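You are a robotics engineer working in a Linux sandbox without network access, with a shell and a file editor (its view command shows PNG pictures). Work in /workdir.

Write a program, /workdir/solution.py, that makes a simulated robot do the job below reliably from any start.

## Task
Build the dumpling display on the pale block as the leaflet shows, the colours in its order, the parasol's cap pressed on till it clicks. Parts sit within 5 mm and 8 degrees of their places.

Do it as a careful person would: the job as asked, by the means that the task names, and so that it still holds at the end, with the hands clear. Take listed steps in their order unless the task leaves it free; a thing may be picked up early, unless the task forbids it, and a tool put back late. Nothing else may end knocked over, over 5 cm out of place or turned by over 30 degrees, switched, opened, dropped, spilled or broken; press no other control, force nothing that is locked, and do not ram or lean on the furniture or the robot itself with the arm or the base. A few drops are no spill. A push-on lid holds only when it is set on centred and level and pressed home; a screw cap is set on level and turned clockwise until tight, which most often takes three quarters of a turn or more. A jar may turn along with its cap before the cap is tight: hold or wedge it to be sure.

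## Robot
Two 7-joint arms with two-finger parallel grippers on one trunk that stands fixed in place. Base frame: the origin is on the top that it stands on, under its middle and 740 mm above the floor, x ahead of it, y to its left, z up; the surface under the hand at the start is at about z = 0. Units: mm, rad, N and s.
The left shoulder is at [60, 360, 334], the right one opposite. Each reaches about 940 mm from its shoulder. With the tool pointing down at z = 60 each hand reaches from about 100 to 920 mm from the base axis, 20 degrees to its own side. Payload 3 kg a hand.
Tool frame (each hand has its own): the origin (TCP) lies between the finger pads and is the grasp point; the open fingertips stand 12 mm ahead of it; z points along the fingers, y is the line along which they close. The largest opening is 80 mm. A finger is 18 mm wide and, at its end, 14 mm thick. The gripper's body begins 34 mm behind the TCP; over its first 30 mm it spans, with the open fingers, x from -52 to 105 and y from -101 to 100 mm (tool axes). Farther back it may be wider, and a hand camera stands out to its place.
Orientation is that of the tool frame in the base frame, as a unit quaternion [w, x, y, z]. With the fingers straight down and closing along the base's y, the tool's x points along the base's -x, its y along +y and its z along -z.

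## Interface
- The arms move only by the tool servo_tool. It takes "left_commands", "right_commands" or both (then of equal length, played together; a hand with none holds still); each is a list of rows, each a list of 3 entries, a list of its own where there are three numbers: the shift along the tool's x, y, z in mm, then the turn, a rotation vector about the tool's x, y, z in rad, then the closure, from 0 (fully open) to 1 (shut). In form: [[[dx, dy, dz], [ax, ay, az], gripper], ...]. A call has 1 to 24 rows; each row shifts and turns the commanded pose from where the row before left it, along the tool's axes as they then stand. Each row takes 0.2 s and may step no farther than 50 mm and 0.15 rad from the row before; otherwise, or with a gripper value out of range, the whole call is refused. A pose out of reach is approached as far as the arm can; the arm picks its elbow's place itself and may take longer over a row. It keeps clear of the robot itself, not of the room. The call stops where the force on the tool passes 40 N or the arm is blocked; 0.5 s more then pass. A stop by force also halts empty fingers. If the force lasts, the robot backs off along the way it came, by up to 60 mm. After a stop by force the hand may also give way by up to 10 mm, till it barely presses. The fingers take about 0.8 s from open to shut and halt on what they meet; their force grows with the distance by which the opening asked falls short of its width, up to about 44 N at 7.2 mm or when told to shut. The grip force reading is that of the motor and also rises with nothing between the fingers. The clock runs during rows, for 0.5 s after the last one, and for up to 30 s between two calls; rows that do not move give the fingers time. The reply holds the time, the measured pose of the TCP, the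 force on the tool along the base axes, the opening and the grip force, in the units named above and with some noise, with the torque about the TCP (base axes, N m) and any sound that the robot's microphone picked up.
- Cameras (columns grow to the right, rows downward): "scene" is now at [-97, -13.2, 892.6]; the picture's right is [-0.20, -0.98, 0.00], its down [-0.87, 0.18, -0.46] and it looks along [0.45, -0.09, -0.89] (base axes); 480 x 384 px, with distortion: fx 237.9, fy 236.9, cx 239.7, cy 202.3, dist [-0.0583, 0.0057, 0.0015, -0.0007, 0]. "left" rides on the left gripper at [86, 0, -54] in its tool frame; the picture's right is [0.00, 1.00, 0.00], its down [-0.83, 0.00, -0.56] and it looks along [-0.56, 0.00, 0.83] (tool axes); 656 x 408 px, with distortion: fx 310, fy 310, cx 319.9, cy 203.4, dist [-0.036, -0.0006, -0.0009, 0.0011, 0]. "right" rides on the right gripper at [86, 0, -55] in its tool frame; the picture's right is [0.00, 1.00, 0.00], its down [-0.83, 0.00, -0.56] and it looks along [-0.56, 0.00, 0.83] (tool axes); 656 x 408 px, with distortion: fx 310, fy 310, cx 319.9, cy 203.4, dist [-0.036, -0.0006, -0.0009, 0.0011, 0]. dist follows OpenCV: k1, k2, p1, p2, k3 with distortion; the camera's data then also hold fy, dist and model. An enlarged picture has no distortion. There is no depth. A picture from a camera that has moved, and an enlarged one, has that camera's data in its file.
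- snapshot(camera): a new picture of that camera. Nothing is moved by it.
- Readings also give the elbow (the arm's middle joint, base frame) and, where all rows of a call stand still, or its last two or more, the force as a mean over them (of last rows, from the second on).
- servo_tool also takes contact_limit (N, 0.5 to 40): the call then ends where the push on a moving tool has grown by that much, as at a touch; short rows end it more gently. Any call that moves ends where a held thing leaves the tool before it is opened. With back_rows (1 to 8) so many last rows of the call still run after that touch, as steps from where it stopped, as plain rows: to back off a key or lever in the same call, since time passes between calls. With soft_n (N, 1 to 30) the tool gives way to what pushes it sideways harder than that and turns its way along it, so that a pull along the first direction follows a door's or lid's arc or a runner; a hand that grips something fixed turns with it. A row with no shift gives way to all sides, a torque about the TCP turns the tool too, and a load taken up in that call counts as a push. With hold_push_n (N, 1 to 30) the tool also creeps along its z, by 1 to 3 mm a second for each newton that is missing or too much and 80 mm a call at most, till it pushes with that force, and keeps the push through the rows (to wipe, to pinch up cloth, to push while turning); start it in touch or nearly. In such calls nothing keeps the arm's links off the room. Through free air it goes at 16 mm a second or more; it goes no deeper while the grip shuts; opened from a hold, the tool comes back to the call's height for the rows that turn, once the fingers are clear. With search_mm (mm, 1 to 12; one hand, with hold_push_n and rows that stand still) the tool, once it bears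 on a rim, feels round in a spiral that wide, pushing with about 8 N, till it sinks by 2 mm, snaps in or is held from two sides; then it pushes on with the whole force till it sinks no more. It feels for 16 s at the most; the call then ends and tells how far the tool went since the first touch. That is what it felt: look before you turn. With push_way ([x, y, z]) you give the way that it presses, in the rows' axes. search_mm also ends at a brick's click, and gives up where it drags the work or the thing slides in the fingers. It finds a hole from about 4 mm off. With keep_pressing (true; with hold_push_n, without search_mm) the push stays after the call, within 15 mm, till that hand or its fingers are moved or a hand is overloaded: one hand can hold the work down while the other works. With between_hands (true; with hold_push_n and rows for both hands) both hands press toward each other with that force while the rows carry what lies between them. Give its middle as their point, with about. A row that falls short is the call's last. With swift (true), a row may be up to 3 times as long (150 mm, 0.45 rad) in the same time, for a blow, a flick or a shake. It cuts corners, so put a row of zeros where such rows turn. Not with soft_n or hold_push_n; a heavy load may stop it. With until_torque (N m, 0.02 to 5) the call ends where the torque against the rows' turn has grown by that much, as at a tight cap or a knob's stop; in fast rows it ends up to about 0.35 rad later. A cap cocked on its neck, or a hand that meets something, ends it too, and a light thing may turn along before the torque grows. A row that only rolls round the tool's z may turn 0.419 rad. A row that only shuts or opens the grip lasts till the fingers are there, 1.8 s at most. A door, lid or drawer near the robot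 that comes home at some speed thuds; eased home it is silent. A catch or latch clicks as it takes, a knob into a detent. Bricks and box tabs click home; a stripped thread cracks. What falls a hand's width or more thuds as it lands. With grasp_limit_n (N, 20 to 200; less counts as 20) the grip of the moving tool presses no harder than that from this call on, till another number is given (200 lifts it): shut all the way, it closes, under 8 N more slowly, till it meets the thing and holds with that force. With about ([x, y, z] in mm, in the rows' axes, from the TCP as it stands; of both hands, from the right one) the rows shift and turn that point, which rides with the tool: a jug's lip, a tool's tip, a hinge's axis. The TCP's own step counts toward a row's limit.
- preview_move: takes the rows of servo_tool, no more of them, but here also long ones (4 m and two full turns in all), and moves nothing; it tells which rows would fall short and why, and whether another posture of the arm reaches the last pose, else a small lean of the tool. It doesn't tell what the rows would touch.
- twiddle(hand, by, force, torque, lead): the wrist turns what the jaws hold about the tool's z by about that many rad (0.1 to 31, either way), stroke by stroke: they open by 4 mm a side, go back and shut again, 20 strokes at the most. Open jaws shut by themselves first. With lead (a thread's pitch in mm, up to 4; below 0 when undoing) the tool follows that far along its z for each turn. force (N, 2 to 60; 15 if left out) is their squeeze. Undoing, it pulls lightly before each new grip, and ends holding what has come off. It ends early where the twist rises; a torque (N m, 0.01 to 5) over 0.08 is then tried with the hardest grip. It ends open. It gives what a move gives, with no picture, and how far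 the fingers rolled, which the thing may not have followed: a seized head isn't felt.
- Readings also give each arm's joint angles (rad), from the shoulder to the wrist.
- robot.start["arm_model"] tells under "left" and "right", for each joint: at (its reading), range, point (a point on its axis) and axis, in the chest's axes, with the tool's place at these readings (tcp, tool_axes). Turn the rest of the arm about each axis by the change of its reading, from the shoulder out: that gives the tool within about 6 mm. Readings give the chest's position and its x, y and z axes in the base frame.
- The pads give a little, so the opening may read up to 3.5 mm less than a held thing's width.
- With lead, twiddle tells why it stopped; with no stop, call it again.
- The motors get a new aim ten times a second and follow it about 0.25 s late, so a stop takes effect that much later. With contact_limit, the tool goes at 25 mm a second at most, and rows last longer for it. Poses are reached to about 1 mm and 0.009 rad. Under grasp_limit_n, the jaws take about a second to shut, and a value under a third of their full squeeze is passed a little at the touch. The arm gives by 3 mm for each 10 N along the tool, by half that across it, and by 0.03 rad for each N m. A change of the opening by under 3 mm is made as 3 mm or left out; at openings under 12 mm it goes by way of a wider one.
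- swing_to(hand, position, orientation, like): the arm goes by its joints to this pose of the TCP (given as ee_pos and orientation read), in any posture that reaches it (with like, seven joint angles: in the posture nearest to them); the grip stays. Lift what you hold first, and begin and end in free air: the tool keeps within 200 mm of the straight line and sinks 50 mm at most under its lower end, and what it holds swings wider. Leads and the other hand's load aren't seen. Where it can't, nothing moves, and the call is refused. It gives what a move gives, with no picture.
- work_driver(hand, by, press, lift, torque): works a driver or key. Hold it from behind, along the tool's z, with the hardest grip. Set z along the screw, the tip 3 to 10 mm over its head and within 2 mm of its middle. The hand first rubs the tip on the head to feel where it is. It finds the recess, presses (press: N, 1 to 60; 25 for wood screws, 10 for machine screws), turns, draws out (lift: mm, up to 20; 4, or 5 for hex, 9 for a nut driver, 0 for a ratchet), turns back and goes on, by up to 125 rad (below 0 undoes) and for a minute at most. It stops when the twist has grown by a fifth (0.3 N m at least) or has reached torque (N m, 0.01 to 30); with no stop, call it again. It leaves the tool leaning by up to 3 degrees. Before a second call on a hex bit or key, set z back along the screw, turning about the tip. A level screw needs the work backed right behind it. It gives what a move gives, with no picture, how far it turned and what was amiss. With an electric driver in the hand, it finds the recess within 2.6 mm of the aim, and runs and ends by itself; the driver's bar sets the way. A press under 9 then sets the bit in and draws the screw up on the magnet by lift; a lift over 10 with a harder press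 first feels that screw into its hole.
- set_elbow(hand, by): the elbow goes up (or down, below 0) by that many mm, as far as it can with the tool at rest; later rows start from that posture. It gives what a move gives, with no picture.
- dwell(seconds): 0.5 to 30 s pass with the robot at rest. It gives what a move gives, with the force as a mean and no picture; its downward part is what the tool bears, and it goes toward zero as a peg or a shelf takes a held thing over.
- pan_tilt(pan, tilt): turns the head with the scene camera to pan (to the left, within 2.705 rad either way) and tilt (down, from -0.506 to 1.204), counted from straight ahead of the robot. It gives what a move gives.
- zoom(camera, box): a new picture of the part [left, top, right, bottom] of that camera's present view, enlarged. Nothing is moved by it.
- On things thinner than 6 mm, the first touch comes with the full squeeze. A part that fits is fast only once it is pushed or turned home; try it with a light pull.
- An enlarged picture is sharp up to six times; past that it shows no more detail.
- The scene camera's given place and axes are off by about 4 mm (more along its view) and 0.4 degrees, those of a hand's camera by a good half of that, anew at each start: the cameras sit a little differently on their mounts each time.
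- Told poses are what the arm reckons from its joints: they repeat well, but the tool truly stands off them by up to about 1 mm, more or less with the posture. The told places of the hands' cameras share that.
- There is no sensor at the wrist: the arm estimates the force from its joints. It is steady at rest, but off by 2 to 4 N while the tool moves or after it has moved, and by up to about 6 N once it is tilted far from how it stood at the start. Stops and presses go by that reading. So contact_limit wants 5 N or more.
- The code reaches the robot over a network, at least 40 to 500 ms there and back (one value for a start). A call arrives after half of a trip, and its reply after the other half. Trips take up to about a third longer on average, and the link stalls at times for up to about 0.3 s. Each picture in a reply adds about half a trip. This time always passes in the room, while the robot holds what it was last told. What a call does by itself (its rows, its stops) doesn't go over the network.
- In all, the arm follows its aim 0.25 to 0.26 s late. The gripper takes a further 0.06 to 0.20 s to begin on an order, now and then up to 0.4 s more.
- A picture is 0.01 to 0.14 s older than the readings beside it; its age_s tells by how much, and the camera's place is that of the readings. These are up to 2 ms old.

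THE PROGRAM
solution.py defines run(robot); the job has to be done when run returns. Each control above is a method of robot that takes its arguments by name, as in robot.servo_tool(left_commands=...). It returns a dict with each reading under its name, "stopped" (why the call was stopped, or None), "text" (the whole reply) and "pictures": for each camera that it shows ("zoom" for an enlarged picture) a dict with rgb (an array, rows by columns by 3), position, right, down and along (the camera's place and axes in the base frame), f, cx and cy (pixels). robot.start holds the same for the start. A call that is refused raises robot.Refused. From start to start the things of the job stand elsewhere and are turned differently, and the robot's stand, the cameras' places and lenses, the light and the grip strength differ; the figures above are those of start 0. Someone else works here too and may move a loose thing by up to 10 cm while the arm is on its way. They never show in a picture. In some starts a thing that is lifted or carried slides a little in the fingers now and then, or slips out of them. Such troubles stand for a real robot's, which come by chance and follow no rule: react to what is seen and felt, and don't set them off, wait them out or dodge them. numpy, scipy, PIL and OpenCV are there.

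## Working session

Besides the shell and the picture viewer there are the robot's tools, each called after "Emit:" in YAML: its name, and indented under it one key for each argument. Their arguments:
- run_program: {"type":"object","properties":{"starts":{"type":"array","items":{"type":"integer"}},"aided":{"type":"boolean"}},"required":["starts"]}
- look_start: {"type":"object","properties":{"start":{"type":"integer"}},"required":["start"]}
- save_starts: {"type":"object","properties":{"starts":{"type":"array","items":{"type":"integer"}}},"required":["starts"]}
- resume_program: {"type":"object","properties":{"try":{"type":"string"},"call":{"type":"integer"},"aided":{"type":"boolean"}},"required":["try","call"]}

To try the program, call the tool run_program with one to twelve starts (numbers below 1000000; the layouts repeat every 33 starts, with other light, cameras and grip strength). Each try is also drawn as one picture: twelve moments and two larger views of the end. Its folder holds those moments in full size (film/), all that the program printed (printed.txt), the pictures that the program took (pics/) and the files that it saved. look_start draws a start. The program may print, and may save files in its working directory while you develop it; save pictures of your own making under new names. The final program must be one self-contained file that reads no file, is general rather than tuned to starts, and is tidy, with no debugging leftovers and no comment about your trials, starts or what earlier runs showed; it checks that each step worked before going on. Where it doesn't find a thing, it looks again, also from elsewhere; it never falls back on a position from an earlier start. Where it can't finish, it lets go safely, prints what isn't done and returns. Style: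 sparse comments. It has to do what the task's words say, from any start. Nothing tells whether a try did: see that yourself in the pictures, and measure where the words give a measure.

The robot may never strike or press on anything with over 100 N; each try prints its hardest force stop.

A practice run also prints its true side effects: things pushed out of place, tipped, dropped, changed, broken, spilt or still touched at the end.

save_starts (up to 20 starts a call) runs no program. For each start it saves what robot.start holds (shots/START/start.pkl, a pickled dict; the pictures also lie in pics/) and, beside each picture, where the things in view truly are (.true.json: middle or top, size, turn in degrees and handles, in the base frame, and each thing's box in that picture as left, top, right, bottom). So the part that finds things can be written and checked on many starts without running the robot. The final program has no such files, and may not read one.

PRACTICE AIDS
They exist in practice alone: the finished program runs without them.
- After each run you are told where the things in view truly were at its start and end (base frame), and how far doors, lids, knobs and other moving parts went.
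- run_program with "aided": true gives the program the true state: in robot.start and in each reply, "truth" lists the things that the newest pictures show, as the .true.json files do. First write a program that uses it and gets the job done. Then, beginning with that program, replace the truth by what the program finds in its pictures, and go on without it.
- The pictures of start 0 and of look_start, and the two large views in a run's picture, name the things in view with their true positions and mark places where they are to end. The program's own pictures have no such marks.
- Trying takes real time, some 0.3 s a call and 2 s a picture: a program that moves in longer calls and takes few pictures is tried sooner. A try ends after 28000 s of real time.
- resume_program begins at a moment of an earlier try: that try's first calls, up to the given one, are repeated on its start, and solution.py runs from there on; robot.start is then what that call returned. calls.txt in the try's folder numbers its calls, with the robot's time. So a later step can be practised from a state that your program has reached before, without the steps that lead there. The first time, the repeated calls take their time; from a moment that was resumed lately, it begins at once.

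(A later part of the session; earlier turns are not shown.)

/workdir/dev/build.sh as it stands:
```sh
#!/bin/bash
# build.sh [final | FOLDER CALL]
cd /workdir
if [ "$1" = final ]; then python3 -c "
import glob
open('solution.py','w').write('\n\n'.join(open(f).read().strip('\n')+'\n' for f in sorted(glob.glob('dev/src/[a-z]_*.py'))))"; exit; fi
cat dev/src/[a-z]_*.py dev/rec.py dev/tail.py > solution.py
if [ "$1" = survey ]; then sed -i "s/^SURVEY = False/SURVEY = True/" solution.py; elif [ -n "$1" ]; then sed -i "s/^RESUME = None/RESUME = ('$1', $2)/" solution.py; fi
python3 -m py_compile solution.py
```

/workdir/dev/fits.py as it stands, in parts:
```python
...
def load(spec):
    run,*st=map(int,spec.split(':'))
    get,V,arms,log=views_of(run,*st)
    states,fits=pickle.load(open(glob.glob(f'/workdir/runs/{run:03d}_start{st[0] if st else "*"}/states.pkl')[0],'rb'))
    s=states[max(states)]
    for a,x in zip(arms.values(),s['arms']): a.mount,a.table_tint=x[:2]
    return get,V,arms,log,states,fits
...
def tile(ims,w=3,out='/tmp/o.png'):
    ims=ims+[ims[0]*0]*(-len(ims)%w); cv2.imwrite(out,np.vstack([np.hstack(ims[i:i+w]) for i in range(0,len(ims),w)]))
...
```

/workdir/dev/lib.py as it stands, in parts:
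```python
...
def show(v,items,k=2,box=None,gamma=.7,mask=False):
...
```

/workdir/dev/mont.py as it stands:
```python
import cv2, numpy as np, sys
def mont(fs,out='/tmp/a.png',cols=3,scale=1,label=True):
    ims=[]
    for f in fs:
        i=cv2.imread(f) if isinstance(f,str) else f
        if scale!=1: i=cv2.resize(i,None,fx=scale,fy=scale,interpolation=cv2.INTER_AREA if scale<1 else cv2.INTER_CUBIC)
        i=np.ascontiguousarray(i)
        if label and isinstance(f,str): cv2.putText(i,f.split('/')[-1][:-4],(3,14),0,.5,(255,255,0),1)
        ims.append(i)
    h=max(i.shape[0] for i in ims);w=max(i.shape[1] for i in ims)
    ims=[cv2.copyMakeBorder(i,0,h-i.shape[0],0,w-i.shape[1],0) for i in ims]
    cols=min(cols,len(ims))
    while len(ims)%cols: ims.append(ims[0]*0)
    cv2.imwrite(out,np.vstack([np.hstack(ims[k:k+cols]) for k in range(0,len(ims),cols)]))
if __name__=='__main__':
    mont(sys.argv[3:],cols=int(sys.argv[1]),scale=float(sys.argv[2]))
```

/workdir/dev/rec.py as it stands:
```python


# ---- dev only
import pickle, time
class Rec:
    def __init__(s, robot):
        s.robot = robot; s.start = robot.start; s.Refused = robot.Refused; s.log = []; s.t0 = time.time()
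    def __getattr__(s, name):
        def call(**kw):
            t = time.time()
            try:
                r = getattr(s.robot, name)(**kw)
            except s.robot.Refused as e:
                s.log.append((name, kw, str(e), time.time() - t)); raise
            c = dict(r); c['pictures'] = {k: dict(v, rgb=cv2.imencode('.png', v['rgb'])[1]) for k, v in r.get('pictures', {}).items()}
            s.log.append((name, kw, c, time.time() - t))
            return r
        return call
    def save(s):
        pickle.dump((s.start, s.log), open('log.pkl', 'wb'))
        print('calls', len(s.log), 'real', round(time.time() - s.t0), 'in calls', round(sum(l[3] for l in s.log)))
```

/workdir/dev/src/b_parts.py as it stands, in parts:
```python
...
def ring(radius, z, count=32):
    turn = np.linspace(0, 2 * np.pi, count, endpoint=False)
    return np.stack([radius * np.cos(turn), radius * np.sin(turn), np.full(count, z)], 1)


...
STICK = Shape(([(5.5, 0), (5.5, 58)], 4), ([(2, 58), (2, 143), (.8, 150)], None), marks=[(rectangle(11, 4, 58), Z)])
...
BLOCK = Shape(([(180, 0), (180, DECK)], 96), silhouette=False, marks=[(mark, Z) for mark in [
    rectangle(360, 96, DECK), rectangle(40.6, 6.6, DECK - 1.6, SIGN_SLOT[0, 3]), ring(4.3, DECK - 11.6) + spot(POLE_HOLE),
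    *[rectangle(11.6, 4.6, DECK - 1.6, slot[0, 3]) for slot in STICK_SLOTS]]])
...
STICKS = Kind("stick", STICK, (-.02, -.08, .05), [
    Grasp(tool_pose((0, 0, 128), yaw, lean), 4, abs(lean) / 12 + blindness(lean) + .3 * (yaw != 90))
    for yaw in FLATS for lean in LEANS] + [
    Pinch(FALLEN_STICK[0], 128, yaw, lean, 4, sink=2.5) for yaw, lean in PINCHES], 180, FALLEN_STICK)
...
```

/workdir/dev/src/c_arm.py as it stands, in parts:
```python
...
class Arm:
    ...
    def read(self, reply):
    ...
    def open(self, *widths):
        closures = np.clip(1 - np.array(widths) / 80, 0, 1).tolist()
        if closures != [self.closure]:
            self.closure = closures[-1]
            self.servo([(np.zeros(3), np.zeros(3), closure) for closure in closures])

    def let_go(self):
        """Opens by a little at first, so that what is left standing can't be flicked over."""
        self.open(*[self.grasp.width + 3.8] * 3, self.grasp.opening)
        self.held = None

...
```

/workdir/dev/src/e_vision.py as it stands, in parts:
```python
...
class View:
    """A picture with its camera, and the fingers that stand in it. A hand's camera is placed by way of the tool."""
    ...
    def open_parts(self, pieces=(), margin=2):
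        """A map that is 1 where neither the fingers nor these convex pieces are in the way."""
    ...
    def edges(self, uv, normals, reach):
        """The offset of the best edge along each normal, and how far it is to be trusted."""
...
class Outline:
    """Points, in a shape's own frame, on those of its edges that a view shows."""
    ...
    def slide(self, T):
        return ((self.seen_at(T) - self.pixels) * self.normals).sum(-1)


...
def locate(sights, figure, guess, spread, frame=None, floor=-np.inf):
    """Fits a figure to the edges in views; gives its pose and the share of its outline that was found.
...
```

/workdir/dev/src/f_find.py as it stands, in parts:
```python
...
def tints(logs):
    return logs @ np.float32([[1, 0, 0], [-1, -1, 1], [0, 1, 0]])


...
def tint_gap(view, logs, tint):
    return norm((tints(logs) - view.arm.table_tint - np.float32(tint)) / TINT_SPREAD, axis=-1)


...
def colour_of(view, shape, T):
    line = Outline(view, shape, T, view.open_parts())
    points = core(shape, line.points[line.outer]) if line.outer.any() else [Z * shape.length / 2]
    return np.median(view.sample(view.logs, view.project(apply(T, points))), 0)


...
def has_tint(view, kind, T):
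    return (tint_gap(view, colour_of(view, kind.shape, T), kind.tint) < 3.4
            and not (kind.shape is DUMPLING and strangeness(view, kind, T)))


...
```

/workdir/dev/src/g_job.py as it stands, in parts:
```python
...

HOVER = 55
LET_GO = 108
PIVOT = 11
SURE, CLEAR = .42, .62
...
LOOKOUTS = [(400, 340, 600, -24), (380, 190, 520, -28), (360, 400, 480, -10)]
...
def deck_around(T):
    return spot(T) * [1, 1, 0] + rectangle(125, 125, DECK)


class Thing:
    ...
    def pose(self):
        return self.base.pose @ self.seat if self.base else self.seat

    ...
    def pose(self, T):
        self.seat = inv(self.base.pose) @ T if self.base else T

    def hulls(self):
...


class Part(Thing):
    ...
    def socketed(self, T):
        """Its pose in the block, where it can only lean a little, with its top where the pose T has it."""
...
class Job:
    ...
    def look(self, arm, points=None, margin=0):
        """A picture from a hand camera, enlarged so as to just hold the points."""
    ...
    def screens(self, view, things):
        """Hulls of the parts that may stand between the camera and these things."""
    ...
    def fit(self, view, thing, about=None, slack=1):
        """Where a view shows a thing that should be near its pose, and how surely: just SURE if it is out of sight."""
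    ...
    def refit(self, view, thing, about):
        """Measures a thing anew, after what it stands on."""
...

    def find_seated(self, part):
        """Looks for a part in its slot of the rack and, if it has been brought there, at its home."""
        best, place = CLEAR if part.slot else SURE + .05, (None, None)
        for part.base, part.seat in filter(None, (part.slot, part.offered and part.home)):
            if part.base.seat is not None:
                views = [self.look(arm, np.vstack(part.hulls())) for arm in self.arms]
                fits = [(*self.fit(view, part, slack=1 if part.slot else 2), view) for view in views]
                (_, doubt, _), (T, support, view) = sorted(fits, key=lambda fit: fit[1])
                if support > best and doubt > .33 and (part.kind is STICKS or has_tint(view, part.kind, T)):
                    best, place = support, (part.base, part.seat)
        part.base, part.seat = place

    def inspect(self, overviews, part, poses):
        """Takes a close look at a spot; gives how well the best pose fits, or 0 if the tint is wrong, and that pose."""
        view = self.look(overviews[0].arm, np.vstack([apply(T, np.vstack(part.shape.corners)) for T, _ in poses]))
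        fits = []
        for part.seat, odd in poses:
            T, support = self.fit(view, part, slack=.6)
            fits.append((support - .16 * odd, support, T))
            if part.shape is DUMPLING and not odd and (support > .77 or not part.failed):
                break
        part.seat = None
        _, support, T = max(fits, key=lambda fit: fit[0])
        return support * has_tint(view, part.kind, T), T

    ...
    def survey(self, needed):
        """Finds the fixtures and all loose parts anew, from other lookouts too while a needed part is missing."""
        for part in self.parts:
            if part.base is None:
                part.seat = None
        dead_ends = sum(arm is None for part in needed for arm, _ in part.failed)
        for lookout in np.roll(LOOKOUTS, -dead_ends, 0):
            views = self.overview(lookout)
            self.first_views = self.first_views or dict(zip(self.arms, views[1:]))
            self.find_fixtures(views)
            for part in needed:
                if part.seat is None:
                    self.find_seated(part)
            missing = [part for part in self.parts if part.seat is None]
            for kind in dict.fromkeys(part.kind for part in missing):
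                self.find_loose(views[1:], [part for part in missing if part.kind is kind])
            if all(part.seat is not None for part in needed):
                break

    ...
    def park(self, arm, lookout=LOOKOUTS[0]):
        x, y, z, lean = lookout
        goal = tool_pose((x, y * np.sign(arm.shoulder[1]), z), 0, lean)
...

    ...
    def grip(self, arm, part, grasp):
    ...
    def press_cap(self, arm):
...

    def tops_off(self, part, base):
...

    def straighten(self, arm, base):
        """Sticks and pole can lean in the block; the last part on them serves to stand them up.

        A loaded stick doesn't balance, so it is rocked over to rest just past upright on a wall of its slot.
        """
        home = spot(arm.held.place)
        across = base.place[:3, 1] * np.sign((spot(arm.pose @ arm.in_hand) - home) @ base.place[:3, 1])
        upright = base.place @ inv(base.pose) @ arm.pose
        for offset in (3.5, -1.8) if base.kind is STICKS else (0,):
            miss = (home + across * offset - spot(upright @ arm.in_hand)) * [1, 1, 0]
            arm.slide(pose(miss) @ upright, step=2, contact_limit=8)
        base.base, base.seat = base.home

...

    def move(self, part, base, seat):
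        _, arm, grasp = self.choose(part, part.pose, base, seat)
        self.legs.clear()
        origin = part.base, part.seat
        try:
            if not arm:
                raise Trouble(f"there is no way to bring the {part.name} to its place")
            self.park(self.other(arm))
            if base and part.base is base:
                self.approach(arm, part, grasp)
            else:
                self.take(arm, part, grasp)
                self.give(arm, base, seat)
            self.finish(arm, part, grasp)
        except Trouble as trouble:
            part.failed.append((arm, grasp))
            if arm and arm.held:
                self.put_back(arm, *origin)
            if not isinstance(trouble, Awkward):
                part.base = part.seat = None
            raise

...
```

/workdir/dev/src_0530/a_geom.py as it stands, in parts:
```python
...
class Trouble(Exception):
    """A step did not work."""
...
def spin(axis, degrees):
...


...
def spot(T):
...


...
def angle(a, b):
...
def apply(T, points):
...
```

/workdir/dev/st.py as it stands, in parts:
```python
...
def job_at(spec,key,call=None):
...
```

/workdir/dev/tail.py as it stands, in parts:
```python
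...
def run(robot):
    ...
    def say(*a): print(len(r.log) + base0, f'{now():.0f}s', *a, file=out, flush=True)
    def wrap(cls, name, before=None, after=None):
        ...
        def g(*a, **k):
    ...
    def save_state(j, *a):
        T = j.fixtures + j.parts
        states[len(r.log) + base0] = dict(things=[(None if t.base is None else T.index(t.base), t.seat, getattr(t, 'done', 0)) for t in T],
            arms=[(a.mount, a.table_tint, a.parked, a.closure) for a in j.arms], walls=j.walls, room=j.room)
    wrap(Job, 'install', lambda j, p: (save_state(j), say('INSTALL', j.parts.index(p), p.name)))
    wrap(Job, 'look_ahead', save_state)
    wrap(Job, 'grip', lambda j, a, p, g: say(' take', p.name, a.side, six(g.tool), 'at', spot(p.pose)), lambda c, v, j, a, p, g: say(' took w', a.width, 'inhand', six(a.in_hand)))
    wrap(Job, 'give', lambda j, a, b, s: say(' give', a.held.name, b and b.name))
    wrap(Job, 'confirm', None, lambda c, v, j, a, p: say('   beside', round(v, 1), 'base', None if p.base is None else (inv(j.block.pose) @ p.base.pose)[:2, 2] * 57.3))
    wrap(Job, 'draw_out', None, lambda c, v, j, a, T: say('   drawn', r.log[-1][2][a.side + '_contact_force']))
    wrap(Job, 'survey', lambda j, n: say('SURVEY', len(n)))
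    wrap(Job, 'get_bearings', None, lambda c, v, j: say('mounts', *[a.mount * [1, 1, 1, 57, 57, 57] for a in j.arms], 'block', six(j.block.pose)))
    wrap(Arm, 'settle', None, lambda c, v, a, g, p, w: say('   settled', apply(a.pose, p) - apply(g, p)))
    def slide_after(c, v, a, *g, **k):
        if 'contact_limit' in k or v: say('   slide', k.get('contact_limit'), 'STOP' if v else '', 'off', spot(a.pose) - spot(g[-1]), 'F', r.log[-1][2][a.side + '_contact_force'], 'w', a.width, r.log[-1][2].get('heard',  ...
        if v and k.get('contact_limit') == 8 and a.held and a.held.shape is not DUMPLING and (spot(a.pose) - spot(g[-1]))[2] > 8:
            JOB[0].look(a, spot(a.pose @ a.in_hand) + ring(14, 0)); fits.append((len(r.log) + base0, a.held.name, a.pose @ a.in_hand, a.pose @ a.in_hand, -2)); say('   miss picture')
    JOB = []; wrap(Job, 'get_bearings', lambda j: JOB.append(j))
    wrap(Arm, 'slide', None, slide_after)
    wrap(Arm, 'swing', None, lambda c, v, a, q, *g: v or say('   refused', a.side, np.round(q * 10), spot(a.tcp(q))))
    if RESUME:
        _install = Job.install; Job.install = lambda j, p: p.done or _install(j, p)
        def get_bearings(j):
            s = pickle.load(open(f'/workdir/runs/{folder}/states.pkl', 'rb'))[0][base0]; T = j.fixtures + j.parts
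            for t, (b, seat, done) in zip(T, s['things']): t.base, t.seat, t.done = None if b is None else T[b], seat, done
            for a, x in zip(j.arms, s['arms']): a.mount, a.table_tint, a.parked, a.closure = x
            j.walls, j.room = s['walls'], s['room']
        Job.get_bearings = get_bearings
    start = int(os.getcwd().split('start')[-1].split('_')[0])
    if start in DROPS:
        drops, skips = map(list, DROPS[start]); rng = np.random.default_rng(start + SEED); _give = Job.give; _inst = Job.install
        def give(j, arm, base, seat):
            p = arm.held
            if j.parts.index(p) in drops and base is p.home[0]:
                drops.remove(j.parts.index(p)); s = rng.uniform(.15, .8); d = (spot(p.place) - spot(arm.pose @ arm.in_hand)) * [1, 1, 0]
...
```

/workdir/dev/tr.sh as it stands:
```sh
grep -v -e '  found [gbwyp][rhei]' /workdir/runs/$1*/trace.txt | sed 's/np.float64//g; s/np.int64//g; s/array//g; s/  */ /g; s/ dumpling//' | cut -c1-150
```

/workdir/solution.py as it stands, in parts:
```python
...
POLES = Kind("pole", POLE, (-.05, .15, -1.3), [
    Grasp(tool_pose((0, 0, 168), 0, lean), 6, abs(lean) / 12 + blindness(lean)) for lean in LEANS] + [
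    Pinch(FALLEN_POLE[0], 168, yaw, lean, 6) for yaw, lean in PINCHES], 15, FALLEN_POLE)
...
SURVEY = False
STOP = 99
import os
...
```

```bash
cd /workdir; python3 - <<'P'
import glob,re,pickle,numpy as np
for d in sorted(glob.glob('runs/04[56]_start*')+glob.glob('runs/039_start*')):
    try: L=open(d+'/trace.txt').read().split('\n')
    except: continue
    s,log=pickle.load(open(d+'/log.pkl','rb'))[:2]
    out=[];idx=None
    states,fits=pickle.load(open(d+'/states.pkl','rb'))
    if not states: continue
    for l in L:
        m=re.match(r'(\d+) \d+s INSTALL (\d+)',l)
        if m: idx=int(m[2]); 
        if m and 12<=idx<=15: out.append('|')
        if idx and 12<=idx<=15:
            m=re.match(r'(\d+) \d+s\s+beside (\S+) base \[\s*(\S+)\s+(\S+)\s*\]',l)
            if m:
                c=int(m[1]); f=[f for f in fits if f[0]==c]
                st=[f for f in f if 'dump' in f[1]][-1][3]; bl=[f for f in f if f[1]=='block'][-1][3]
                p=(np.linalg.inv(bl)@st@[0,0,13.5,1])
                # hand path before
                k=c-1; xs=[]
                side='left' if 'left' in str(log[c-2][1].keys()) else 'right'
                xs=[(np.linalg.inv(bl)@[*log[i][2][side+'_ee_pos'],1])[1] for i in range(c-6,c-3)]
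                out.append(f"{side[0]}({xs[0]:.1f},{xs[1]:.1f},{xs[2]:.1f})>{p[1]:.1f}")
    print(d[5:],' '.join(out))
P
```

```text
039_start33 | l(0.2,1.1,7.1)>-2.7 | l(10.2,7.5,2.1)>3.3 | l(0.0,-3.8,2.7)>2.8 | l(5.5,5.4,0.4)>-1.1
039_start35 | l(-5.7,-3.5,1.5)>-3.7 l(-3.3,-3.3,1.2)>0.4 | r(5.2,3.5,-2.1)>-0.7 | l(11.0,8.0,4.1)>-0.5 | l(-2.4,-1.0,5.3)>-3.0
039_start38 | l(4.8,3.3,-1.8)>-0.5 | l(-5.7,-7.5,-1.6)>-1.8 | r(8.9,7.3,1.8)>2.9 | l(10.0,7.7,1.2)>-2.9
039_start42 | l(-1.8,1.1,6.3)>1.2 | l(5.2,2.5,-2.1)>-1.5 | l(6.9,3.4,-1.2)>-0.2 | l(4.6,3.3,-1.9)>4.0 l(4.7,4.7,-0.7)>-1.5
039_start43 | l(-2.3,0.7,6.8)>-1.8 | l(-2.8,-3.5,2.0)>1.1 | l(0.1,-2.7,1.9)>-0.4 | l(1.5,4.6,-0.5)>-0.7
039_start44 | l(-2.3,0.6,5.2)>1.2 | l(-3.1,-1.9,4.8)>0.3 | l(-0.7,1.9,6.9)>0.6 | l(3.3,2.1,7.0)>-1.9
039_start49 | l(-0.2,1.3,5.1)>0.1 | l(5.6,3.1,-1.7)>-0.3 | l(-5.5,-2.5,2.8)>0.5 | l(0.0,4.1,-1.9)>-2.2
039_start53 
045_start34 | l(-5.5,-3.0,2.1)>-3.2 | l(5.0,3.8,-0.7)>-0.4 | l(-6.4,-4.7,2.8)>2.7 | l(-3.0,-1.4,3.6)>2.6
045_start36 | l(5.4,2.2,-2.5)>0.6 | r(2.4,3.5,-1.9)>-2.6 |
045_start37 | l(2.3,4.0,-0.4)>-2.7 | r(-1.8,-2.9,2.5)>-0.4 | l(8.4,8.7,3.2)>3.1 | l(-3.4,-1.2,4.5)>-3.0
045_start39 | l(3.6,3.3,-2.0)>-1.9 | l(5.6,4.9,-1.3)>-2.0 | l(-9.5,-8.4,-3.1)>0.3 | l(2.7,-1.8,-5.6)>4.4 l(-0.2,-0.4,-5.6)>4.0 l(-0.7,-1.0,-6.3)>0.4
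045_start41 | l(-5.9,-3.3,1.3)>1.2 | r(-3.7,-3.5,2.3)>-0.5 | l(11.0,7.9,3.3)>3.9 l(9.1,8.6,3.5)>3.7 l(9.3,9.2,3.7)>3.6 l(8.7,8.1,3.9)>3.6 | l(5.3,4.5,-1.5)>-0.2
045_start47 | l(-5.6,-2.6,2.3)>-3.2 | l(4.7,3.6,-2.7)>-2.7 | r(-2.6,-2.5,2.8)>2.4 | l(-0.0,-3.1,2.0)>0.3
045_start50 | l(7.2,5.3,-0.1)>3.8 l(5.9,5.1,0.9)>3.8 l(6.7,6.6,0.1)>2.5 | r(3.5,3.9,-1.4)>2.6 | l(-12.5,-9.1,-3.6)>-3.1 | l(-0.2,-1.2,3.9)>2.1
045_start88 | l(6.3,7.1,2.2)>-0.5 | l(10.3,10.0,3.5)>3.2 | l(-5.4,-2.6,2.7)>0.9 | l(-0.5,0.4,6.3)>2.2
046_start56 | l(6.0,4.4,0.0)>-1.0 | l(5.2,3.3,-2.4)>-1.2 | l(4.5,4.0,-0.7)>-1.6 | l(4.0,2.8,-1.3)>-0.5
046_start57 | l(-3.3,-1.3,3.0)>-0.9 | r(1.6,2.8,-1.3)>-0.4 | l(8.4,7.9,2.1)>-0.5 | l(9.4,8.2,2.6)>-0.0
046_start60 | l(-5.3,-4.1,1.8)>0.4 | l(4.9,5.4,-0.3)>-0.1 | l(6.5,4.4,-0.6)>3.6 l(5.3,5.0,-0.9)>-0.6 | l(-2.2,-0.8,4.9)>0.7
046_start61 | l(-5.1,-4.6,0.8)>0.4 | l(-9.5,-8.7,-2.9)>-3.3 | l(-8.9,-8.1,-2.5)>0.3 | r(5.3,3.6,-1.4)>-1.4
046_start62 | l(8.1,5.3,1.1)>-1.2 | l(5.4,5.2,-0.8)>-0.2 | l(8.5,8.3,1.9)>-2.9 | l(-4.2,-7.2,-1.4)>0.5
046_start63 | l(-4.2,-2.2,2.3)>-3.4 l(-3.6,-4.3,1.5)>-3.6 l(-4.3,-3.9,0.8)>-4.0 l(-4.1,-3.5,2.0)>-4.6 | l(-5.0,-3.5,2.5)>2.6 | l(-4.1,-4.1,1.5)>-0.1 | l(-4.6,-2.4,3.9)>3.1
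046_start64 | l(-2.3,-3.0,1.3)>2.8 | l(-7.9,-7.3,-1.6)>-0.2 | l(10.4,9.5,3.7)>2.6 | l(2.4,2.0,-4.1)>3.7 l(1.6,1.2,-3.7)>4.1 l(1.1,-0.2,-5.2)>3.0
046_start65 
```

```bash
cd /workdir; grep -h -B6 -A6 "miss picture" runs/046_start6[013]/trace.txt | cut -c1-130 | sed 's/  */ /g'; python3 - <<'P'
import sys; sys.path.insert(0,'/workdir')
from dev.fits import *
ims=[]
for st in 60,61,63:
    get,V,arms,log,states,fits=load(f'46:{st}')
    for k,f in enumerate(fits):
        if f[4]==-2:
            v=get(f[0]); bl=[g for g in fits[:k] if g[1]=='block'][-1][3]
            ims.append(cv2.resize(show(v,[(STICK,f[3]),(BLOCK,bl)],k=1),(656,408)))
tile(ims,2)
P
```

```text
108 172s drawn [0.8, -1.9, -0.2]
108 172s give stick block
111 176s held d [-0.2 0.3 0.1] [-0.1 -0.2 -0.1]
113 177s fit block 0.76 d [ 0.3 -1.4 -0.2] [ 0. 0. -0.1]
116 180s settled [ 0.1 -0.2 0.3]
117 182s slide 8 STOP off [ 0.3 0.6 21.6] F [-1.6, -1.4, 0.3] w 3.4 
118 182s miss picture
121 184s held d [-0.7 0. 0. ] [-0. -0.4 -0.1]
123 186s fit block 0.79 d [-0.3 0.4 -0. ] [0. 0. 0.1]
126 189s settled [ 0. -0.1 0.5]
127 192s slide 8 STOP off [0.2 0.6 2.1] F [0.0, -1.8, 0.8] w 3.4 
130 195s fit block 0.73 d [0.3 0.5 0. ] [ 0. 0. -0.1]
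130 195s fit stick 0.83 d [ 0.2 -0.2 0.1] [ 0.1 -2. -0.1]
--
112 232s drawn [0.8, -1.5, 0.1]
112 232s give stick block
115 236s held d [ 0.4 0.5 -0.1] [ 0.2 -0.1 0. ]
117 238s fit block 0.85 d [-0.3 0.7 0.2] [ 0. 0. -0.1]
120 243s settled [-0.2 0.2 -0.2]
121 245s slide 8 STOP off [ 0.8 -0.2 22.7] F [0.1, -2.2, 2.1] w 3.1 
122 245s miss picture
125 248s held d [ 0.1 0. -0.2] [ 0. -0.1 0.1]
127 250s fit block 0.86 d [ 0.3 -1.9 0.1] [0. 0. 0.1]
131 256s settled [-0.5 -0.4 0.2]
132 259s slide 8 off [1.2 0.2 3. ] F [-1.5, -1.6, 5.7] w 3.4 
135 263s fit block 0.89 d [-0. 1.4 0. ] [ 0. 0. -0.1]
135 263s fit stick 0.86 d [ 0.1 -1.1 0. ] [ 0.4 -2.1 -0.4]
--
114 180s drawn [-2.4, 2.5, -0.7]
114 180s give stick block
116 182s held d [-0.7 -0.3 0. ] [ 0.2 -0.5 0. ]
118 183s fit block 0.78 d [-0.2 -0.3 0.1] [0. 0. 0.1]
120 186s settled [ 0.1 -0.2 -0.2]
121 187s slide 8 STOP off [ 0.6 0.4 22.3] F [-2.4, 1.9, 0.7] w 3.2 
122 187s miss picture
125 189s held d [-0.2 0. -0.4] [-0. -0.2 -0. ]
127 191s fit block 0.69 d [-0.2 0.9 0.2] [ 0. 0. -0.1]
129 193s settled [ 0. 0.2 -0.3]
130 196s slide 8 off [ 0.7 -0.1 2.6] F [-2.0, 0.8, 7.2] w 3.2 
133 199s fit block 0.65 d [ 0.1 0.5 -0. ] [0. 0. 0.1]
133 199s fit stick 0.85 d [ 0.4 -0.4 -0. ] [ 0.2 -0.1 -0.1]
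```

View /tmp/o.png

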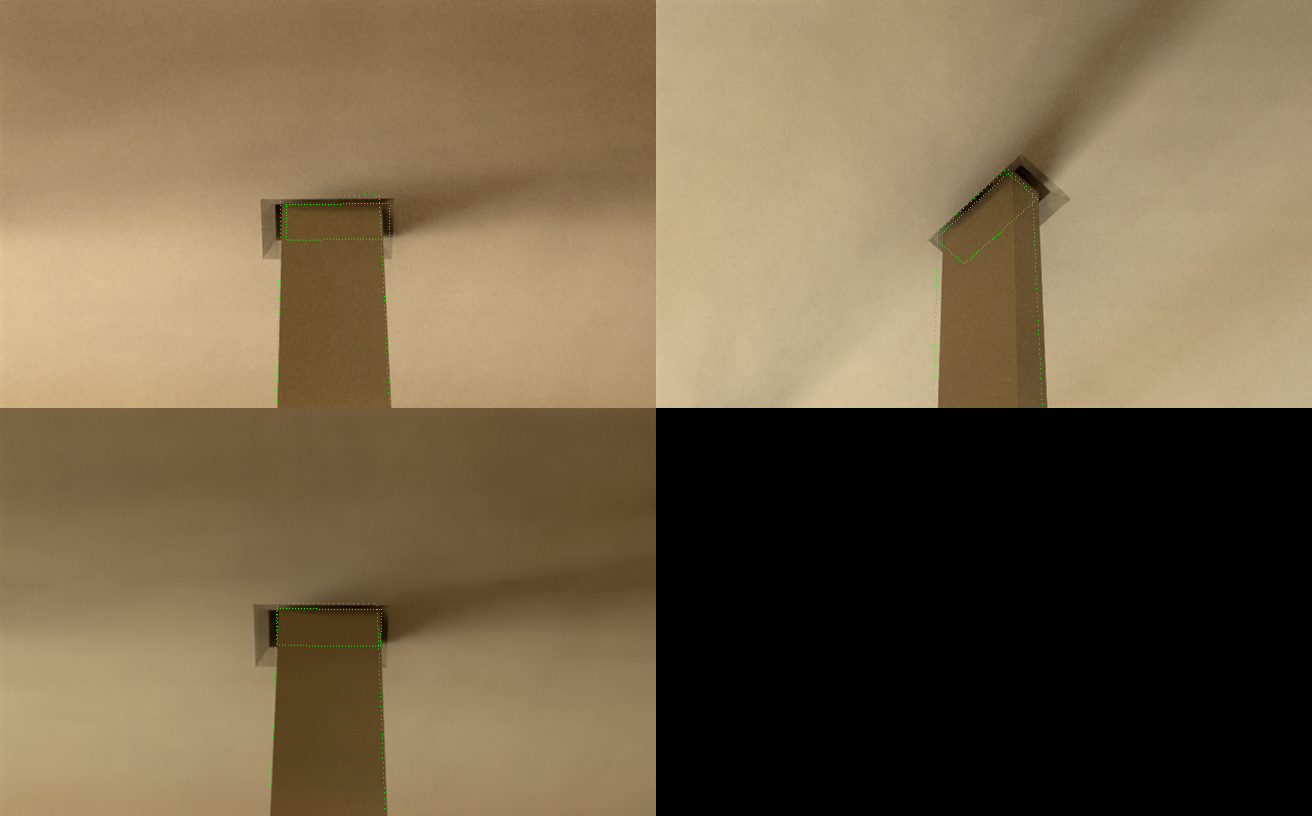

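```bash
cd /workdir; cat dev/ed.py; sed -n 1,60p dev/lib.py; dev/tr.sh 046_start61 | awk '/SURVEY/{p=1} /INSTALL 0/{p=0} p' | grep -v "fit [sp]" | head -30;  dev/tr.sh 046_start61 | awk '/INSTALL 18/{p=1} /INSTALL 19/{p=0} p' | head -14
```

```text
A,B,C,D,E_,F,G=[f'/workdir/dev/src/{n}.py' for n in 'a_geom b_parts c_arm d_plan e_vision f_find g_job'.split()]
def sub(f,a,b,new):
    s=open(f).read(); i=s.index(a); j=s.index(b,i) if b else len(s); open(f,'w').write(s[:i]+new+s[j:])
def rep(f,a,new):
    s=open(f).read(); assert a in s,(f,a); open(f,'w').write(s.replace(a,new))
import sys,glob,pickle,time,json,types
sys.path.insert(0,'/workdir/dev')
for f in sorted(glob.glob('/workdir/dev/src/[a-z]_*.py')): exec(compile(open(f).read(),f,'exec'))
from mont import mont
np.set_printoptions(precision=2,suppress=True,linewidth=170)
class Rb:
    def __init__(s,start): s.start=start
def views_of(run,start=None):
    s,log=pickle.load(open(glob.glob(f'/workdir/runs/{run:03d}_start{"*" if start is None else start}/log.pkl')[0],'rb'))[:2]
    arms={k:Arm(Rb(s),k) for k in('left','right')}; V={}
    for i,(n,k,r,t) in enumerate(log):
        if isinstance(r,str): continue
        if 'left_ee_pos' in r:
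            for a in arms.values(): a.read(r)
        for c,p in r['pictures'].items():
            V[i+1]=(dict(p,rgb=cv2.imdecode(p['rgb'],1)),k.get('camera'),{k:(a.pose,a.width) for k,a in arms.items()},c)
    def get(i):
        p,cam,st,c=V[i]; a=arms.get(cam)
        if a: a.pose,a.width=st[cam]
        return View(p,a)
    return get,V,arms,log
def show(v,items,k=2,box=None,gamma=.7,mask=False):
    im=(255*(v.rgb[:,:,::-1]/255.)**gamma).astype(np.uint8)
    if mask: im[v.open_parts()<.5]//=2
    im=cv2.resize(im,None,fx=k,fy=k,interpolation=cv2.INTER_CUBIC); U=[]
    for sh,T in items:
        l=Outline(v,sh,T,v.open_parts()); U.append(l.pixels)
        for u in l.pixels: cv2.circle(im,tuple(np.round((u+.5)*k-.5).astype(int)),1 if k>1 else 0,(0,255,0),-1)
    if box=='auto':
        U=np.vstack(U); 
        if not len(U): return im
        box=[*np.maximum(U.min(0)-25,0),*(U.max(0)+25)]
    if box is not None: b=(np.array(box)*k).astype(int); im=im[b[1]:b[3],b[0]:b[2]]
    return im
def six(T): return np.r_[spot(T),np.degrees(rotvec_of(T))]
def topdown(v,z=10,s=2.4,X0=760,X1=20,Y0=300,Y1=-760):
    y,x=np.meshgrid(np.arange(Y0,Y1,-s),np.arange(X0,X1,-s)); P=np.stack([x,y,x*0+z],-1)
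    return v.sample(v.rgb,v.project(P))[:,:,::-1].copy(), (lambda p:(int((Y0-p[1])/s),int((X0-p[0])/s)))
SURV=[4,5,8,10,11,14,17,20,26,28,30]
26 46s SURVEY 14
32 55s fixtures block [360. 5.2 -89.9] leaflet [612.8 36.6 4.4] tray [324.9 324.2 -77.8] rack [ 402.2 -339.5 -55.1] ((750.5142710988652), (600))
45 55s found canopy (([ 212.1, -172.1, 0. ]), ([0., 0., 1.]))
46 55s found cap (([ 466.1, -119.7, 8. ]), ([-0.4, 0.9, 0. ]))
46 55s mounts [ 0.2 -0.5 -1.2 0. -0.1 0.2] [ 0.3 -0.2 2.7 -0.1 0. -0. ] block [360. 5.2 0.1 0. 0. -89.9]
46 55s take cap right [-3.5 8.9 10. 87.8 23.5 23.5] at [ 466.1 -119.7 8. ]
49 124s fit cap 0.90 d [0. 2.6 0. ] [-0. 0. 0.3]
49 124s fit cap 0.51 d [-0. 2.3 0. ] [-0. -0. 0.6]
49 124s fit cap 0.90 d [0. 2.6 0. ] [-0. 0. 0.3]
50 129s slide 9 off [ 0.5 0.2 -0.6] F [0.9, 1.1, 1.0] w 31.9 
51 130s took w 19.4 inhand [ -1. -10. 9.1 -87.7 -23.4 -23.8]
52 132s give cap None
55 138s held d [-0.6 1.2 1.6] [0.7 1.9 0.5]
59 144s settled [-0.3 0.1 -0.1]
60 146s slide 8 STOP off [-0.3 0.8 2.6] F [0.1, -1.2, 1.1] w 19.4 
63 149s fit cap 0.85 d [5.3 3.7 0.1] [0. 0. 0.2]
63 149s !! confirm the cap is not seen in its place
411 748s SURVEY 1
418 756s fixtures block [360.2 5. -89.8] leaflet [602.2 36.6 4.5] tray [325.2 324.4 -77.8] rack [ 403. -339.6 -55.3] ((750.5142710988652), (600))
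419 756s found canopy (([ 201.5, -100.9, 0. ]), ([0., 0., 1.]))
420 756s found cap (([189.4, 32. , 8. ]), ([ 0.5, -0.9, 0. ]))
420 756s take canopy right [ 0. 0. 35.4 -0. -165. -0. ] at [ 201.5 -100.9 0. ]
424 772s fit canopy 0.56 d [-0.7 3.7 0. ] [0. 0. 0.]
425 776s slide 9 off [-0.2 -0.5 -0.5] F [0.7, 0.1, 1.5] w 29.0 
426 777s took w 16.1 inhand [ -9.4 0. 33.9 0.1 165. -0. ]
427 778s give canopy pole
430 784s held d [ 0.8 0.9 -0.7] [-0.2 -0.8 -0.1]
432 786s fit block 0.97 d [-0.6 0.1 0.1] [ 0. 0. -0.]
435 792s settled [ 0.1 -0.1 0.1]
436 797s slide 8 STOP off [1.5 1.2 3.8] F [0.9, -0.7, 2.9] w 16.1 
407 741s INSTALL 18 canopy
407 741s take canopy right [ 0. 0. 36.4 -0. -150. -0. ] at [ 212.1 -172.1 0. ]
411 748s fit canopy 0.18 d [-2.4 2.3 -0. ] [0. 0. 0.]
411 748s !! grip the canopy is not where it was
411 748s SURVEY 1
418 756s fixtures block [360.2 5. -89.8] leaflet [602.2 36.6 4.5] tray [325.2 324.4 -77.8] rack [ 403. -339.6 -55.3] ((750.5142710988652), (600))
419 756s found canopy (([ 201.5, -100.9, 0. ]), ([0., 0., 1.]))
420 756s found cap (([189.4, 32. , 8. ]), ([ 0.5, -0.9, 0. ]))
420 756s take canopy right [ 0. 0. 35.4 -0. -165. -0. ] at [ 201.5 -100.9 0. ]
424 772s fit canopy 0.56 d [-0.7 3.7 0. ] [0. 0. 0.]
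425 776s slide 9 off [-0.2 -0.5 -0.5] F [0.7, 0.1, 1.5] w 29.0 
426 777s took w 16.1 inhand [ -9.4 0. 33.9 0.1 165. -0. ]
427 778s give canopy pole
430 784s held d [ 0.8 0.9 -0.7] [-0.2 -0.8 -0.1]
```

```bash
cd /workdir; cp -r dev/src dev/src_0730; python3 - <<'P'
from dev.ed import *
sub(G,"    def straighten(self, arm, base):","    def move(self, part, base, seat):",'''    def straighten(self, arm, base, trim):
        """Sticks and pole can lean in the block; the last part on them serves to stand them up.

        A loaded stick doesn't balance, so it is rocked over to rest just past upright on a wall of its slot.
        """
        home = spot(arm.held.place)
        across = base.place[:3, 1] * np.sign((spot(arm.pose @ arm.in_hand) - home) @ base.place[:3, 1])
        upright = base.place @ inv(base.pose) @ arm.pose
        for offset in (3.5, -2.1) if base.kind is STICKS else (0,):
            miss = (home + across * offset + trim - spot(upright @ arm.in_hand)) * [1, 1, 0]
            arm.slide(pose(miss) @ upright, step=2, contact_limit=8)
        base.base, base.seat = base.home

    def release(self, arm, base, seat, rise, trim=0):
        part = arm.held
        if part is self.cap and base and not self.clicked:
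            self.press_cap(arm)
        if self.tops_off(part, base):
            self.straighten(arm, base, trim)
        arm.let_go()
        part.base, part.seat = base, seat
        arm.slide(pose((base.pose[:3, 2] if base else Z) * rise) @ arm.pose)

    def confirm(self, arm, part):
        """Checks that a part sits where it was put; gives its level offset from its place in the display."""
        around = deck_around(part.pose) if part.base else spot(part.pose) + ring(20, 0)
        view = self.look(arm, np.vstack([*part.hulls(), around]))
        if part.base:
            with contextlib.suppress(Trouble):
                self.refit(view, part.base, spot(part.pose))
        T, support = self.fit(view, part)
        astray = norm(spot(T) - spot(part.pose)) > 5 or angle(T[:3, 2], part.pose[:3, 2]) > 6
        if support < SURE or part.base and astray:
            raise Trouble(f"the {part.name} is not seen in its place")
        if part.base in (self.block, None):
            part.pose = part.socketed(T) if part.base else T
        middle = Z * part.shape.length / 2
        return (apply(T, middle) - apply(part.place, middle)) * [1, 1, 0]

    def finish(self, arm, part, grasp):
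        """Confirms a part, and takes hold of it again while its stack leans or the cap has not clicked."""
        base, seat, trim = part.base, part.seat, np.zeros(3)
        for allowed in 2.9, 3.1, 3.3, 3.5, 3.8, TOLERANCE:
            viewer = arm
            if part is self.cap and base:  # from the side, the pole's lean doesn't show well
                self.park(arm)
                viewer = min(self.arms, key=lambda arm: norm(spot(arm.pose) - spot(part.pose)))
            offset = self.confirm(viewer, part) * self.tops_off(part, base)
            loose = part is self.cap and base and not self.clicked
            if norm(offset) < allowed and not loose:
                return
            if allowed < TOLERANCE:
                trim -= offset / 5
                self.grip(arm, part, grasp)
                self.release(arm, base, seat, HOVER, trim)
        raise Trouble("the cap did not click" if loose else f"the {base.name} does not stay upright")

''')
rep(G,"HOVER = 55\n","TOLERANCE = 5\nHOVER = 55\n")
sub(G,"    def find_seated(self, part):","    def inspect(self",'''    def is_there(self, view, part, T):
        """A further test of a fit: by the tint or, as an empty slot looks like a stick from above, by its tip."""
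        if part.kind is not STICKS:
            return has_tint(view, part.kind, T)
        return locate({view: self.screens(view, [part])}, STICK, T, np.zeros(6), floor=T[2, 3] + 110)[1] > SURE

    def find_seated(self, part):
        """Looks for a part in its slot of the rack and, if it has been brought there, at its home."""
        best, place = CLEAR if part.slot else SURE + .05, (None, None)
        for part.base, part.seat in filter(None, (part.slot, part.offered and part.home)):
            if part.base.seat is not None:
                views = [self.look(arm, np.vstack(part.hulls())) for arm in self.arms]
                fits = [(*self.fit(view, part, slack=1 if part.slot else 2), view) for view in views]
                (_, doubt, _), (T, support, view) = sorted(fits, key=lambda fit: fit[1])
                if support > best and doubt > .33 and self.is_there(view, part, T):
                    best, place = support, (part.base, part.seat)
        part.base, part.seat = place

''')
rep(G,'''        dead_ends = sum(arm is None for part in needed for arm, _ in part.failed)
        for lookout in np.roll(LOOKOUTS, -dead_ends, 0):''','''        repeats = max(len(part.failed[1:]) for part in needed)
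        for lookout in np.roll(LOOKOUTS, -repeats, 0):''')
s=open('dev/tail.py').read()
s=s.replace("say('   beside', round(v, 1),","say('   beside', round(norm(v), 1), v,")
s=s.replace("""            j.walls, j.room = s['walls'], s['room']
""","""            j.walls, j.room = s['walls'], s['room']
            old = pickle.load(open(f'/workdir/runs/{folder}/log.pkl', 'rb'))[1]
            k = int([l for l in open(f'/workdir/runs/{folder}/trace.txt') if 'SURVEY' in l][0].split()[0])
            k += [l[1].get('camera') for l in old[k:]].index('scene'); j.first_views = {}
            for i, a in enumerate(j.arms):
                here = r.start; a.read([l[2] for l in old[:k] if isinstance(l[2], dict) and 'left_ee_pos' in l[2]][-1])
                p = old[k + 1 + i][2]['pictures'][a.side]; j.first_views[a] = View(dict(p, rgb=cv2.imdecode(p['rgb'], 1)), a); a.read(here)
""")
i=s.index("        if v and k.get('contact_limit') == 8"); k=s.index("    wrap(Arm, 'slide', None, slide_after)")
s=s[:i]+s[k:]
open('dev/tail.py','w').write(s)
P
python3 - <<'P'
import sys; sys.path.insert(0,'/workdir')
from dev.st import *
j=job_at('46:65',84,100); get,V,arms,log,states,fits=load('46:65')
for c in 100,130,162:
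    v=get(c); v.arm.held=None
    j.rack.pose=pose((390,-384.7,0))@spin(Z,-87.6)
    for p in j.parts[2:4]:
        T,s=j.fit(v,p); print(c,round(s,2),round(locate({v:j.screens(v,[p])},STICK,T,np.zeros(6),floor=T[2,3]+110)[1],2))
P
```

```text
100 0.75 0.64
100 0.81 0.84
130 0.74 0.66
130 0.81 0.86
162 0.72 0.71
162 0.8 0.86
```

```bash
cd /workdir; python3 - <<'P'
import sys; sys.path.insert(0,'/workdir')
from dev.st import *
j=job_at('46:65',84,100); get,V,arms,log,states,fits=load('46:65')
v=get(100); v.arm.held=None
j.rack.pose=pose((390,-384.7,0))@spin(Z,-87.6)
p=j.parts[2]; T,s=j.fit(v,p)
l=Outline(v,STICK,T,v.open_parts(j.screens(v,[p])),T[2,3]+110); o,t=v.edges(l.pixels,l.normals,1.5)
print(v.grain,len(o),o.round(1),t.round(2), l.points[:,2].round())
im=show(v,[(STICK,T)],k=4,box=[250,170,420,240],gamma=.6); cv2.imwrite('/tmp/o.png',im)
for p in j.parts[2:4]:
    T,s=j.fit(v,p); print(tint_gap(v,colour_of(v,STICK,T),STICKS.tint), tints(colour_of(v,STICK,T))-v.arm.table_tint)
P
```

```text
0.06 12 [-0.1 -0.4 -0.5  0.5  1.6 -0.5 -0.9  0.2  0.7 -0.  -1.3 -0.6] [1.   1.   0.98 0.75 0.96 0.97 0.98 0.97 0.97 0.82 0.97 0.99] [111. 127. 142. 143. 143. 143. 143. 143. 143. 143. 134. 119.]
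3.0533557 [-0.09  0.21 -1.07]
0.92545915 [ 0.03 -0.18 -0.25]
```

View /tmp/o.png

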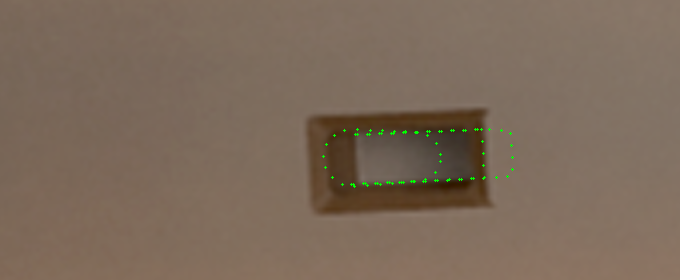

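```bash
cd /workdir; python3 - <<'P'
from dev.ed import *
sub(G,"    def is_there(self","    def find_seated(self","")
rep(G,'''                if support > best and doubt > .33 and self.is_there(view, part, T):
''','''                end_on = part.kind in (STICKS, POLES) and angle(view.eye - spot(T), Z) < 8  # so it is like an empty slot
                if support > best and doubt > .33 and not end_on and (part.kind is STICKS or has_tint(view, part.kind, T)):
''')
P
dev/build.sh 046_start65 84; sed -i 's/^STOP = 99/STOP = 3/' solution.py
```

```text
(no output)
```

Emit:
resume_program:
  try: "046_start65"
  call: 84

```text
start 65: the program ran to its end; ended at 187 s after 36 calls; force stops 0; side effects: none; picture: runs/047_start65/film.png
truly, at the start (base frame, mm): bamboo stick middle [355.0, -321.0, 85.0], turned -88.0 degrees; bamboo stick middle [357.0, -366.0, 85.0], turned -88.0 degrees; bamboo stick middle [359.0, -410.0, 85.0], turned -88.0 degrees; bamboo stick middle [360.0, -455.0, 85.0], turned -88.0 degrees; green dumpling middle [269.0, 211.0, 18.0], turned -111.0 degrees; white dumpling middle [407.0, 225.0, 18.0], turned -111.0 degrees; pink dumpling middle [255.0, 349.0, 18.0], turned -111.0 degrees; brown dumpling middle [327.0, 189.0, 18.0], turned -111.0 degrees; yellow dumpling middle [313.0, 327.0, 18.0], turned -111.0 degrees; green dumpling middle [371.0, 305.0, 18.0], turned -111.0 degrees; green dumpling middle [233.0, 291.0, 18.0], turned -111.0 degrees; white dumpling middle [349.0, 247.0, 18.0], turned -111.0 degrees; pink dumpling middle [385.0, 167.0, 18.0], turned -111.0 degrees; brown dumpling middle [211.0, 233.0, 18.0], turned -111.0 degrees; yellow dumpling middle [429.0, 283.0, 18.0], turned -111.0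 degrees; green dumpling middle [291.0, 269.0, 18.0], turned -111.0 degrees
truly, at the end (base frame, mm): bamboo stick middle [360.0, -7.0, 85.0], turned -90.0 degrees; bamboo stick middle [360.0, -62.0, 85.0], turned -90.0 degrees; bamboo stick middle [360.0, -117.0, 85.0], turned -90.0 degrees; bamboo stick middle [362.0, -172.0, 85.0], turned -90.0 degrees; green dumpling middle [269.0, 211.0, 18.0], turned -111.0 degrees; white dumpling middle [407.0, 225.0, 18.0], turned -111.0 degrees; pink dumpling middle [255.0, 349.0, 18.0], turned -111.0 degrees; brown dumpling middle [327.0, 189.0, 18.0], turned -111.0 degrees; yellow dumpling middle [313.0, 327.0, 18.0], turned -111.0 degrees; green dumpling middle [371.0, 305.0, 18.0], turned -111.0 degrees; green dumpling middle [233.0, 291.0, 18.0], turned -111.0 degrees; white dumpling middle [349.0, 247.0, 18.0], turned -111.0 degrees; pink dumpling middle [385.0, 167.0, 18.0], turned -111.0 degrees; brown dumpling middle [211.0, 233.0, 18.0], turned -111.0 degrees; yellow dumpling middle [429.0, 283.0, 18.0], turned -111.0 degrees; green dumpling middle [291.0, 269.0, 18.0], turned -111.0 degrees
Stopped: stop. Not done: green dumpling, brown dumpling, green dumpling, brown dumpling, white dumpling, yellow dumpling, white dumpling, yellow dumpling, pink dumpling, green dumpling, pink dumpling, green dumpling, sign, pole, canopy, cap
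calls 36 real 109 in calls 102
robot time 187
```

```bash
cd /workdir; python3 - <<'P'
s=open('dev/tail.py').read()
s=s.replace("STOP = 99\n","STOP = 99\nLOST = []\n")
s=s.replace("""            old = pickle""","""            for i in LOST: j.parts[i].base = j.parts[i].seat = None; j.parts[i].failed = [(j.arms[1], j.parts[i].kind.grasps[0])]
            old = pickle""")
open('dev/tail.py','w').write(s)
P
dev/build.sh 046_start65 84; sed -i 's/^STOP = 99/STOP = 2/; s/^LOST = \[\]/LOST = [2]/' solution.py
```

```text
(no output)
```

Emit:
resume_program:
  try: "046_start65"
  call: 94

```text
start 65: the program ran to its end; ended at 903 s after 334 calls; force stops 0; side effects: dd stick2 is still touched; picture: runs/048_start65/film.png
truly, at the start (base frame, mm): bamboo stick middle [355.0, -321.0, 85.0], turned -88.0 degrees; bamboo stick middle [357.0, -366.0, 85.0], turned -88.0 degrees; bamboo stick middle [359.0, -410.0, 85.0], turned -88.0 degrees; bamboo stick middle [360.0, -455.0, 85.0], turned -88.0 degrees; green dumpling middle [269.0, 211.0, 18.0], turned -111.0 degrees; white dumpling middle [407.0, 225.0, 18.0], turned -111.0 degrees; pink dumpling middle [255.0, 349.0, 18.0], turned -111.0 degrees; brown dumpling middle [327.0, 189.0, 18.0], turned -111.0 degrees; yellow dumpling middle [313.0, 327.0, 18.0], turned -111.0 degrees; green dumpling middle [371.0, 305.0, 18.0], turned -111.0 degrees; green dumpling middle [233.0, 291.0, 18.0], turned -111.0 degrees; white dumpling middle [349.0, 247.0, 18.0], turned -111.0 degrees; pink dumpling middle [385.0, 167.0, 18.0], turned -111.0 degrees; brown dumpling middle [211.0, 233.0, 18.0], turned -111.0 degrees; yellow dumpling middle [429.0, 283.0, 18.0], turned -111.0 degrees; green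 dumpling middle [291.0, 269.0, 18.0], turned -111.0 degrees
truly, at the end (base frame, mm): bamboo stick middle [360.0, -7.0, 85.0], turned -90.0 degrees; bamboo stick middle [360.0, -62.0, 85.0], turned -90.0 degrees; bamboo stick middle [392.0, -340.0, 547.0], turned -23.0 degrees; bamboo stick middle [360.0, -455.0, 85.0], turned -88.0 degrees; green dumpling middle [269.0, 211.0, 18.0], turned -111.0 degrees; white dumpling middle [407.0, 225.0, 18.0], turned -111.0 degrees; pink dumpling middle [255.0, 349.0, 18.0], turned -111.0 degrees; brown dumpling middle [327.0, 189.0, 18.0], turned -111.0 degrees; yellow dumpling middle [313.0, 327.0, 18.0], turned -111.0 degrees; green dumpling middle [371.0, 305.0, 18.0], turned -111.0 degrees; green dumpling middle [233.0, 291.0, 18.0], turned -111.0 degrees; white dumpling middle [349.0, 247.0, 18.0], turned -111.0 degrees; pink dumpling middle [385.0, 167.0, 18.0], turned -111.0 degrees; brown dumpling middle [211.0, 233.0, 18.0], turned -111.0 degrees; yellow dumpling middle [429.0, 283.0, 18.0], turned -111.0 degrees; green dumpling middle [291.0, 269.0, 18.0], turned -111.0 degrees
stick: there is no way to bring the stick to its place
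stick: there is no way to bring the stick to its place
stick: there is no way to bring the stick to its place
stick: there is no way to bring the stick to its place
stick: there is no way to bring the stick to its place
stick: the stick is not where it was
stick: the stick is not where it was
stick: there is no way to bring the stick to its place
Stopped: the stick could not be put in its place. Not done: stick, stick, green dumpling, brown dumpling, green dumpling, brown dumpling, white dumpling, yellow dumpling, white dumpling, yellow dumpling, pink dumpling, green dumpling, pink dumpling, green dumpling, sign, pole, canopy, cap
calls 334 real 2392 in calls 1698
robot time 903
```

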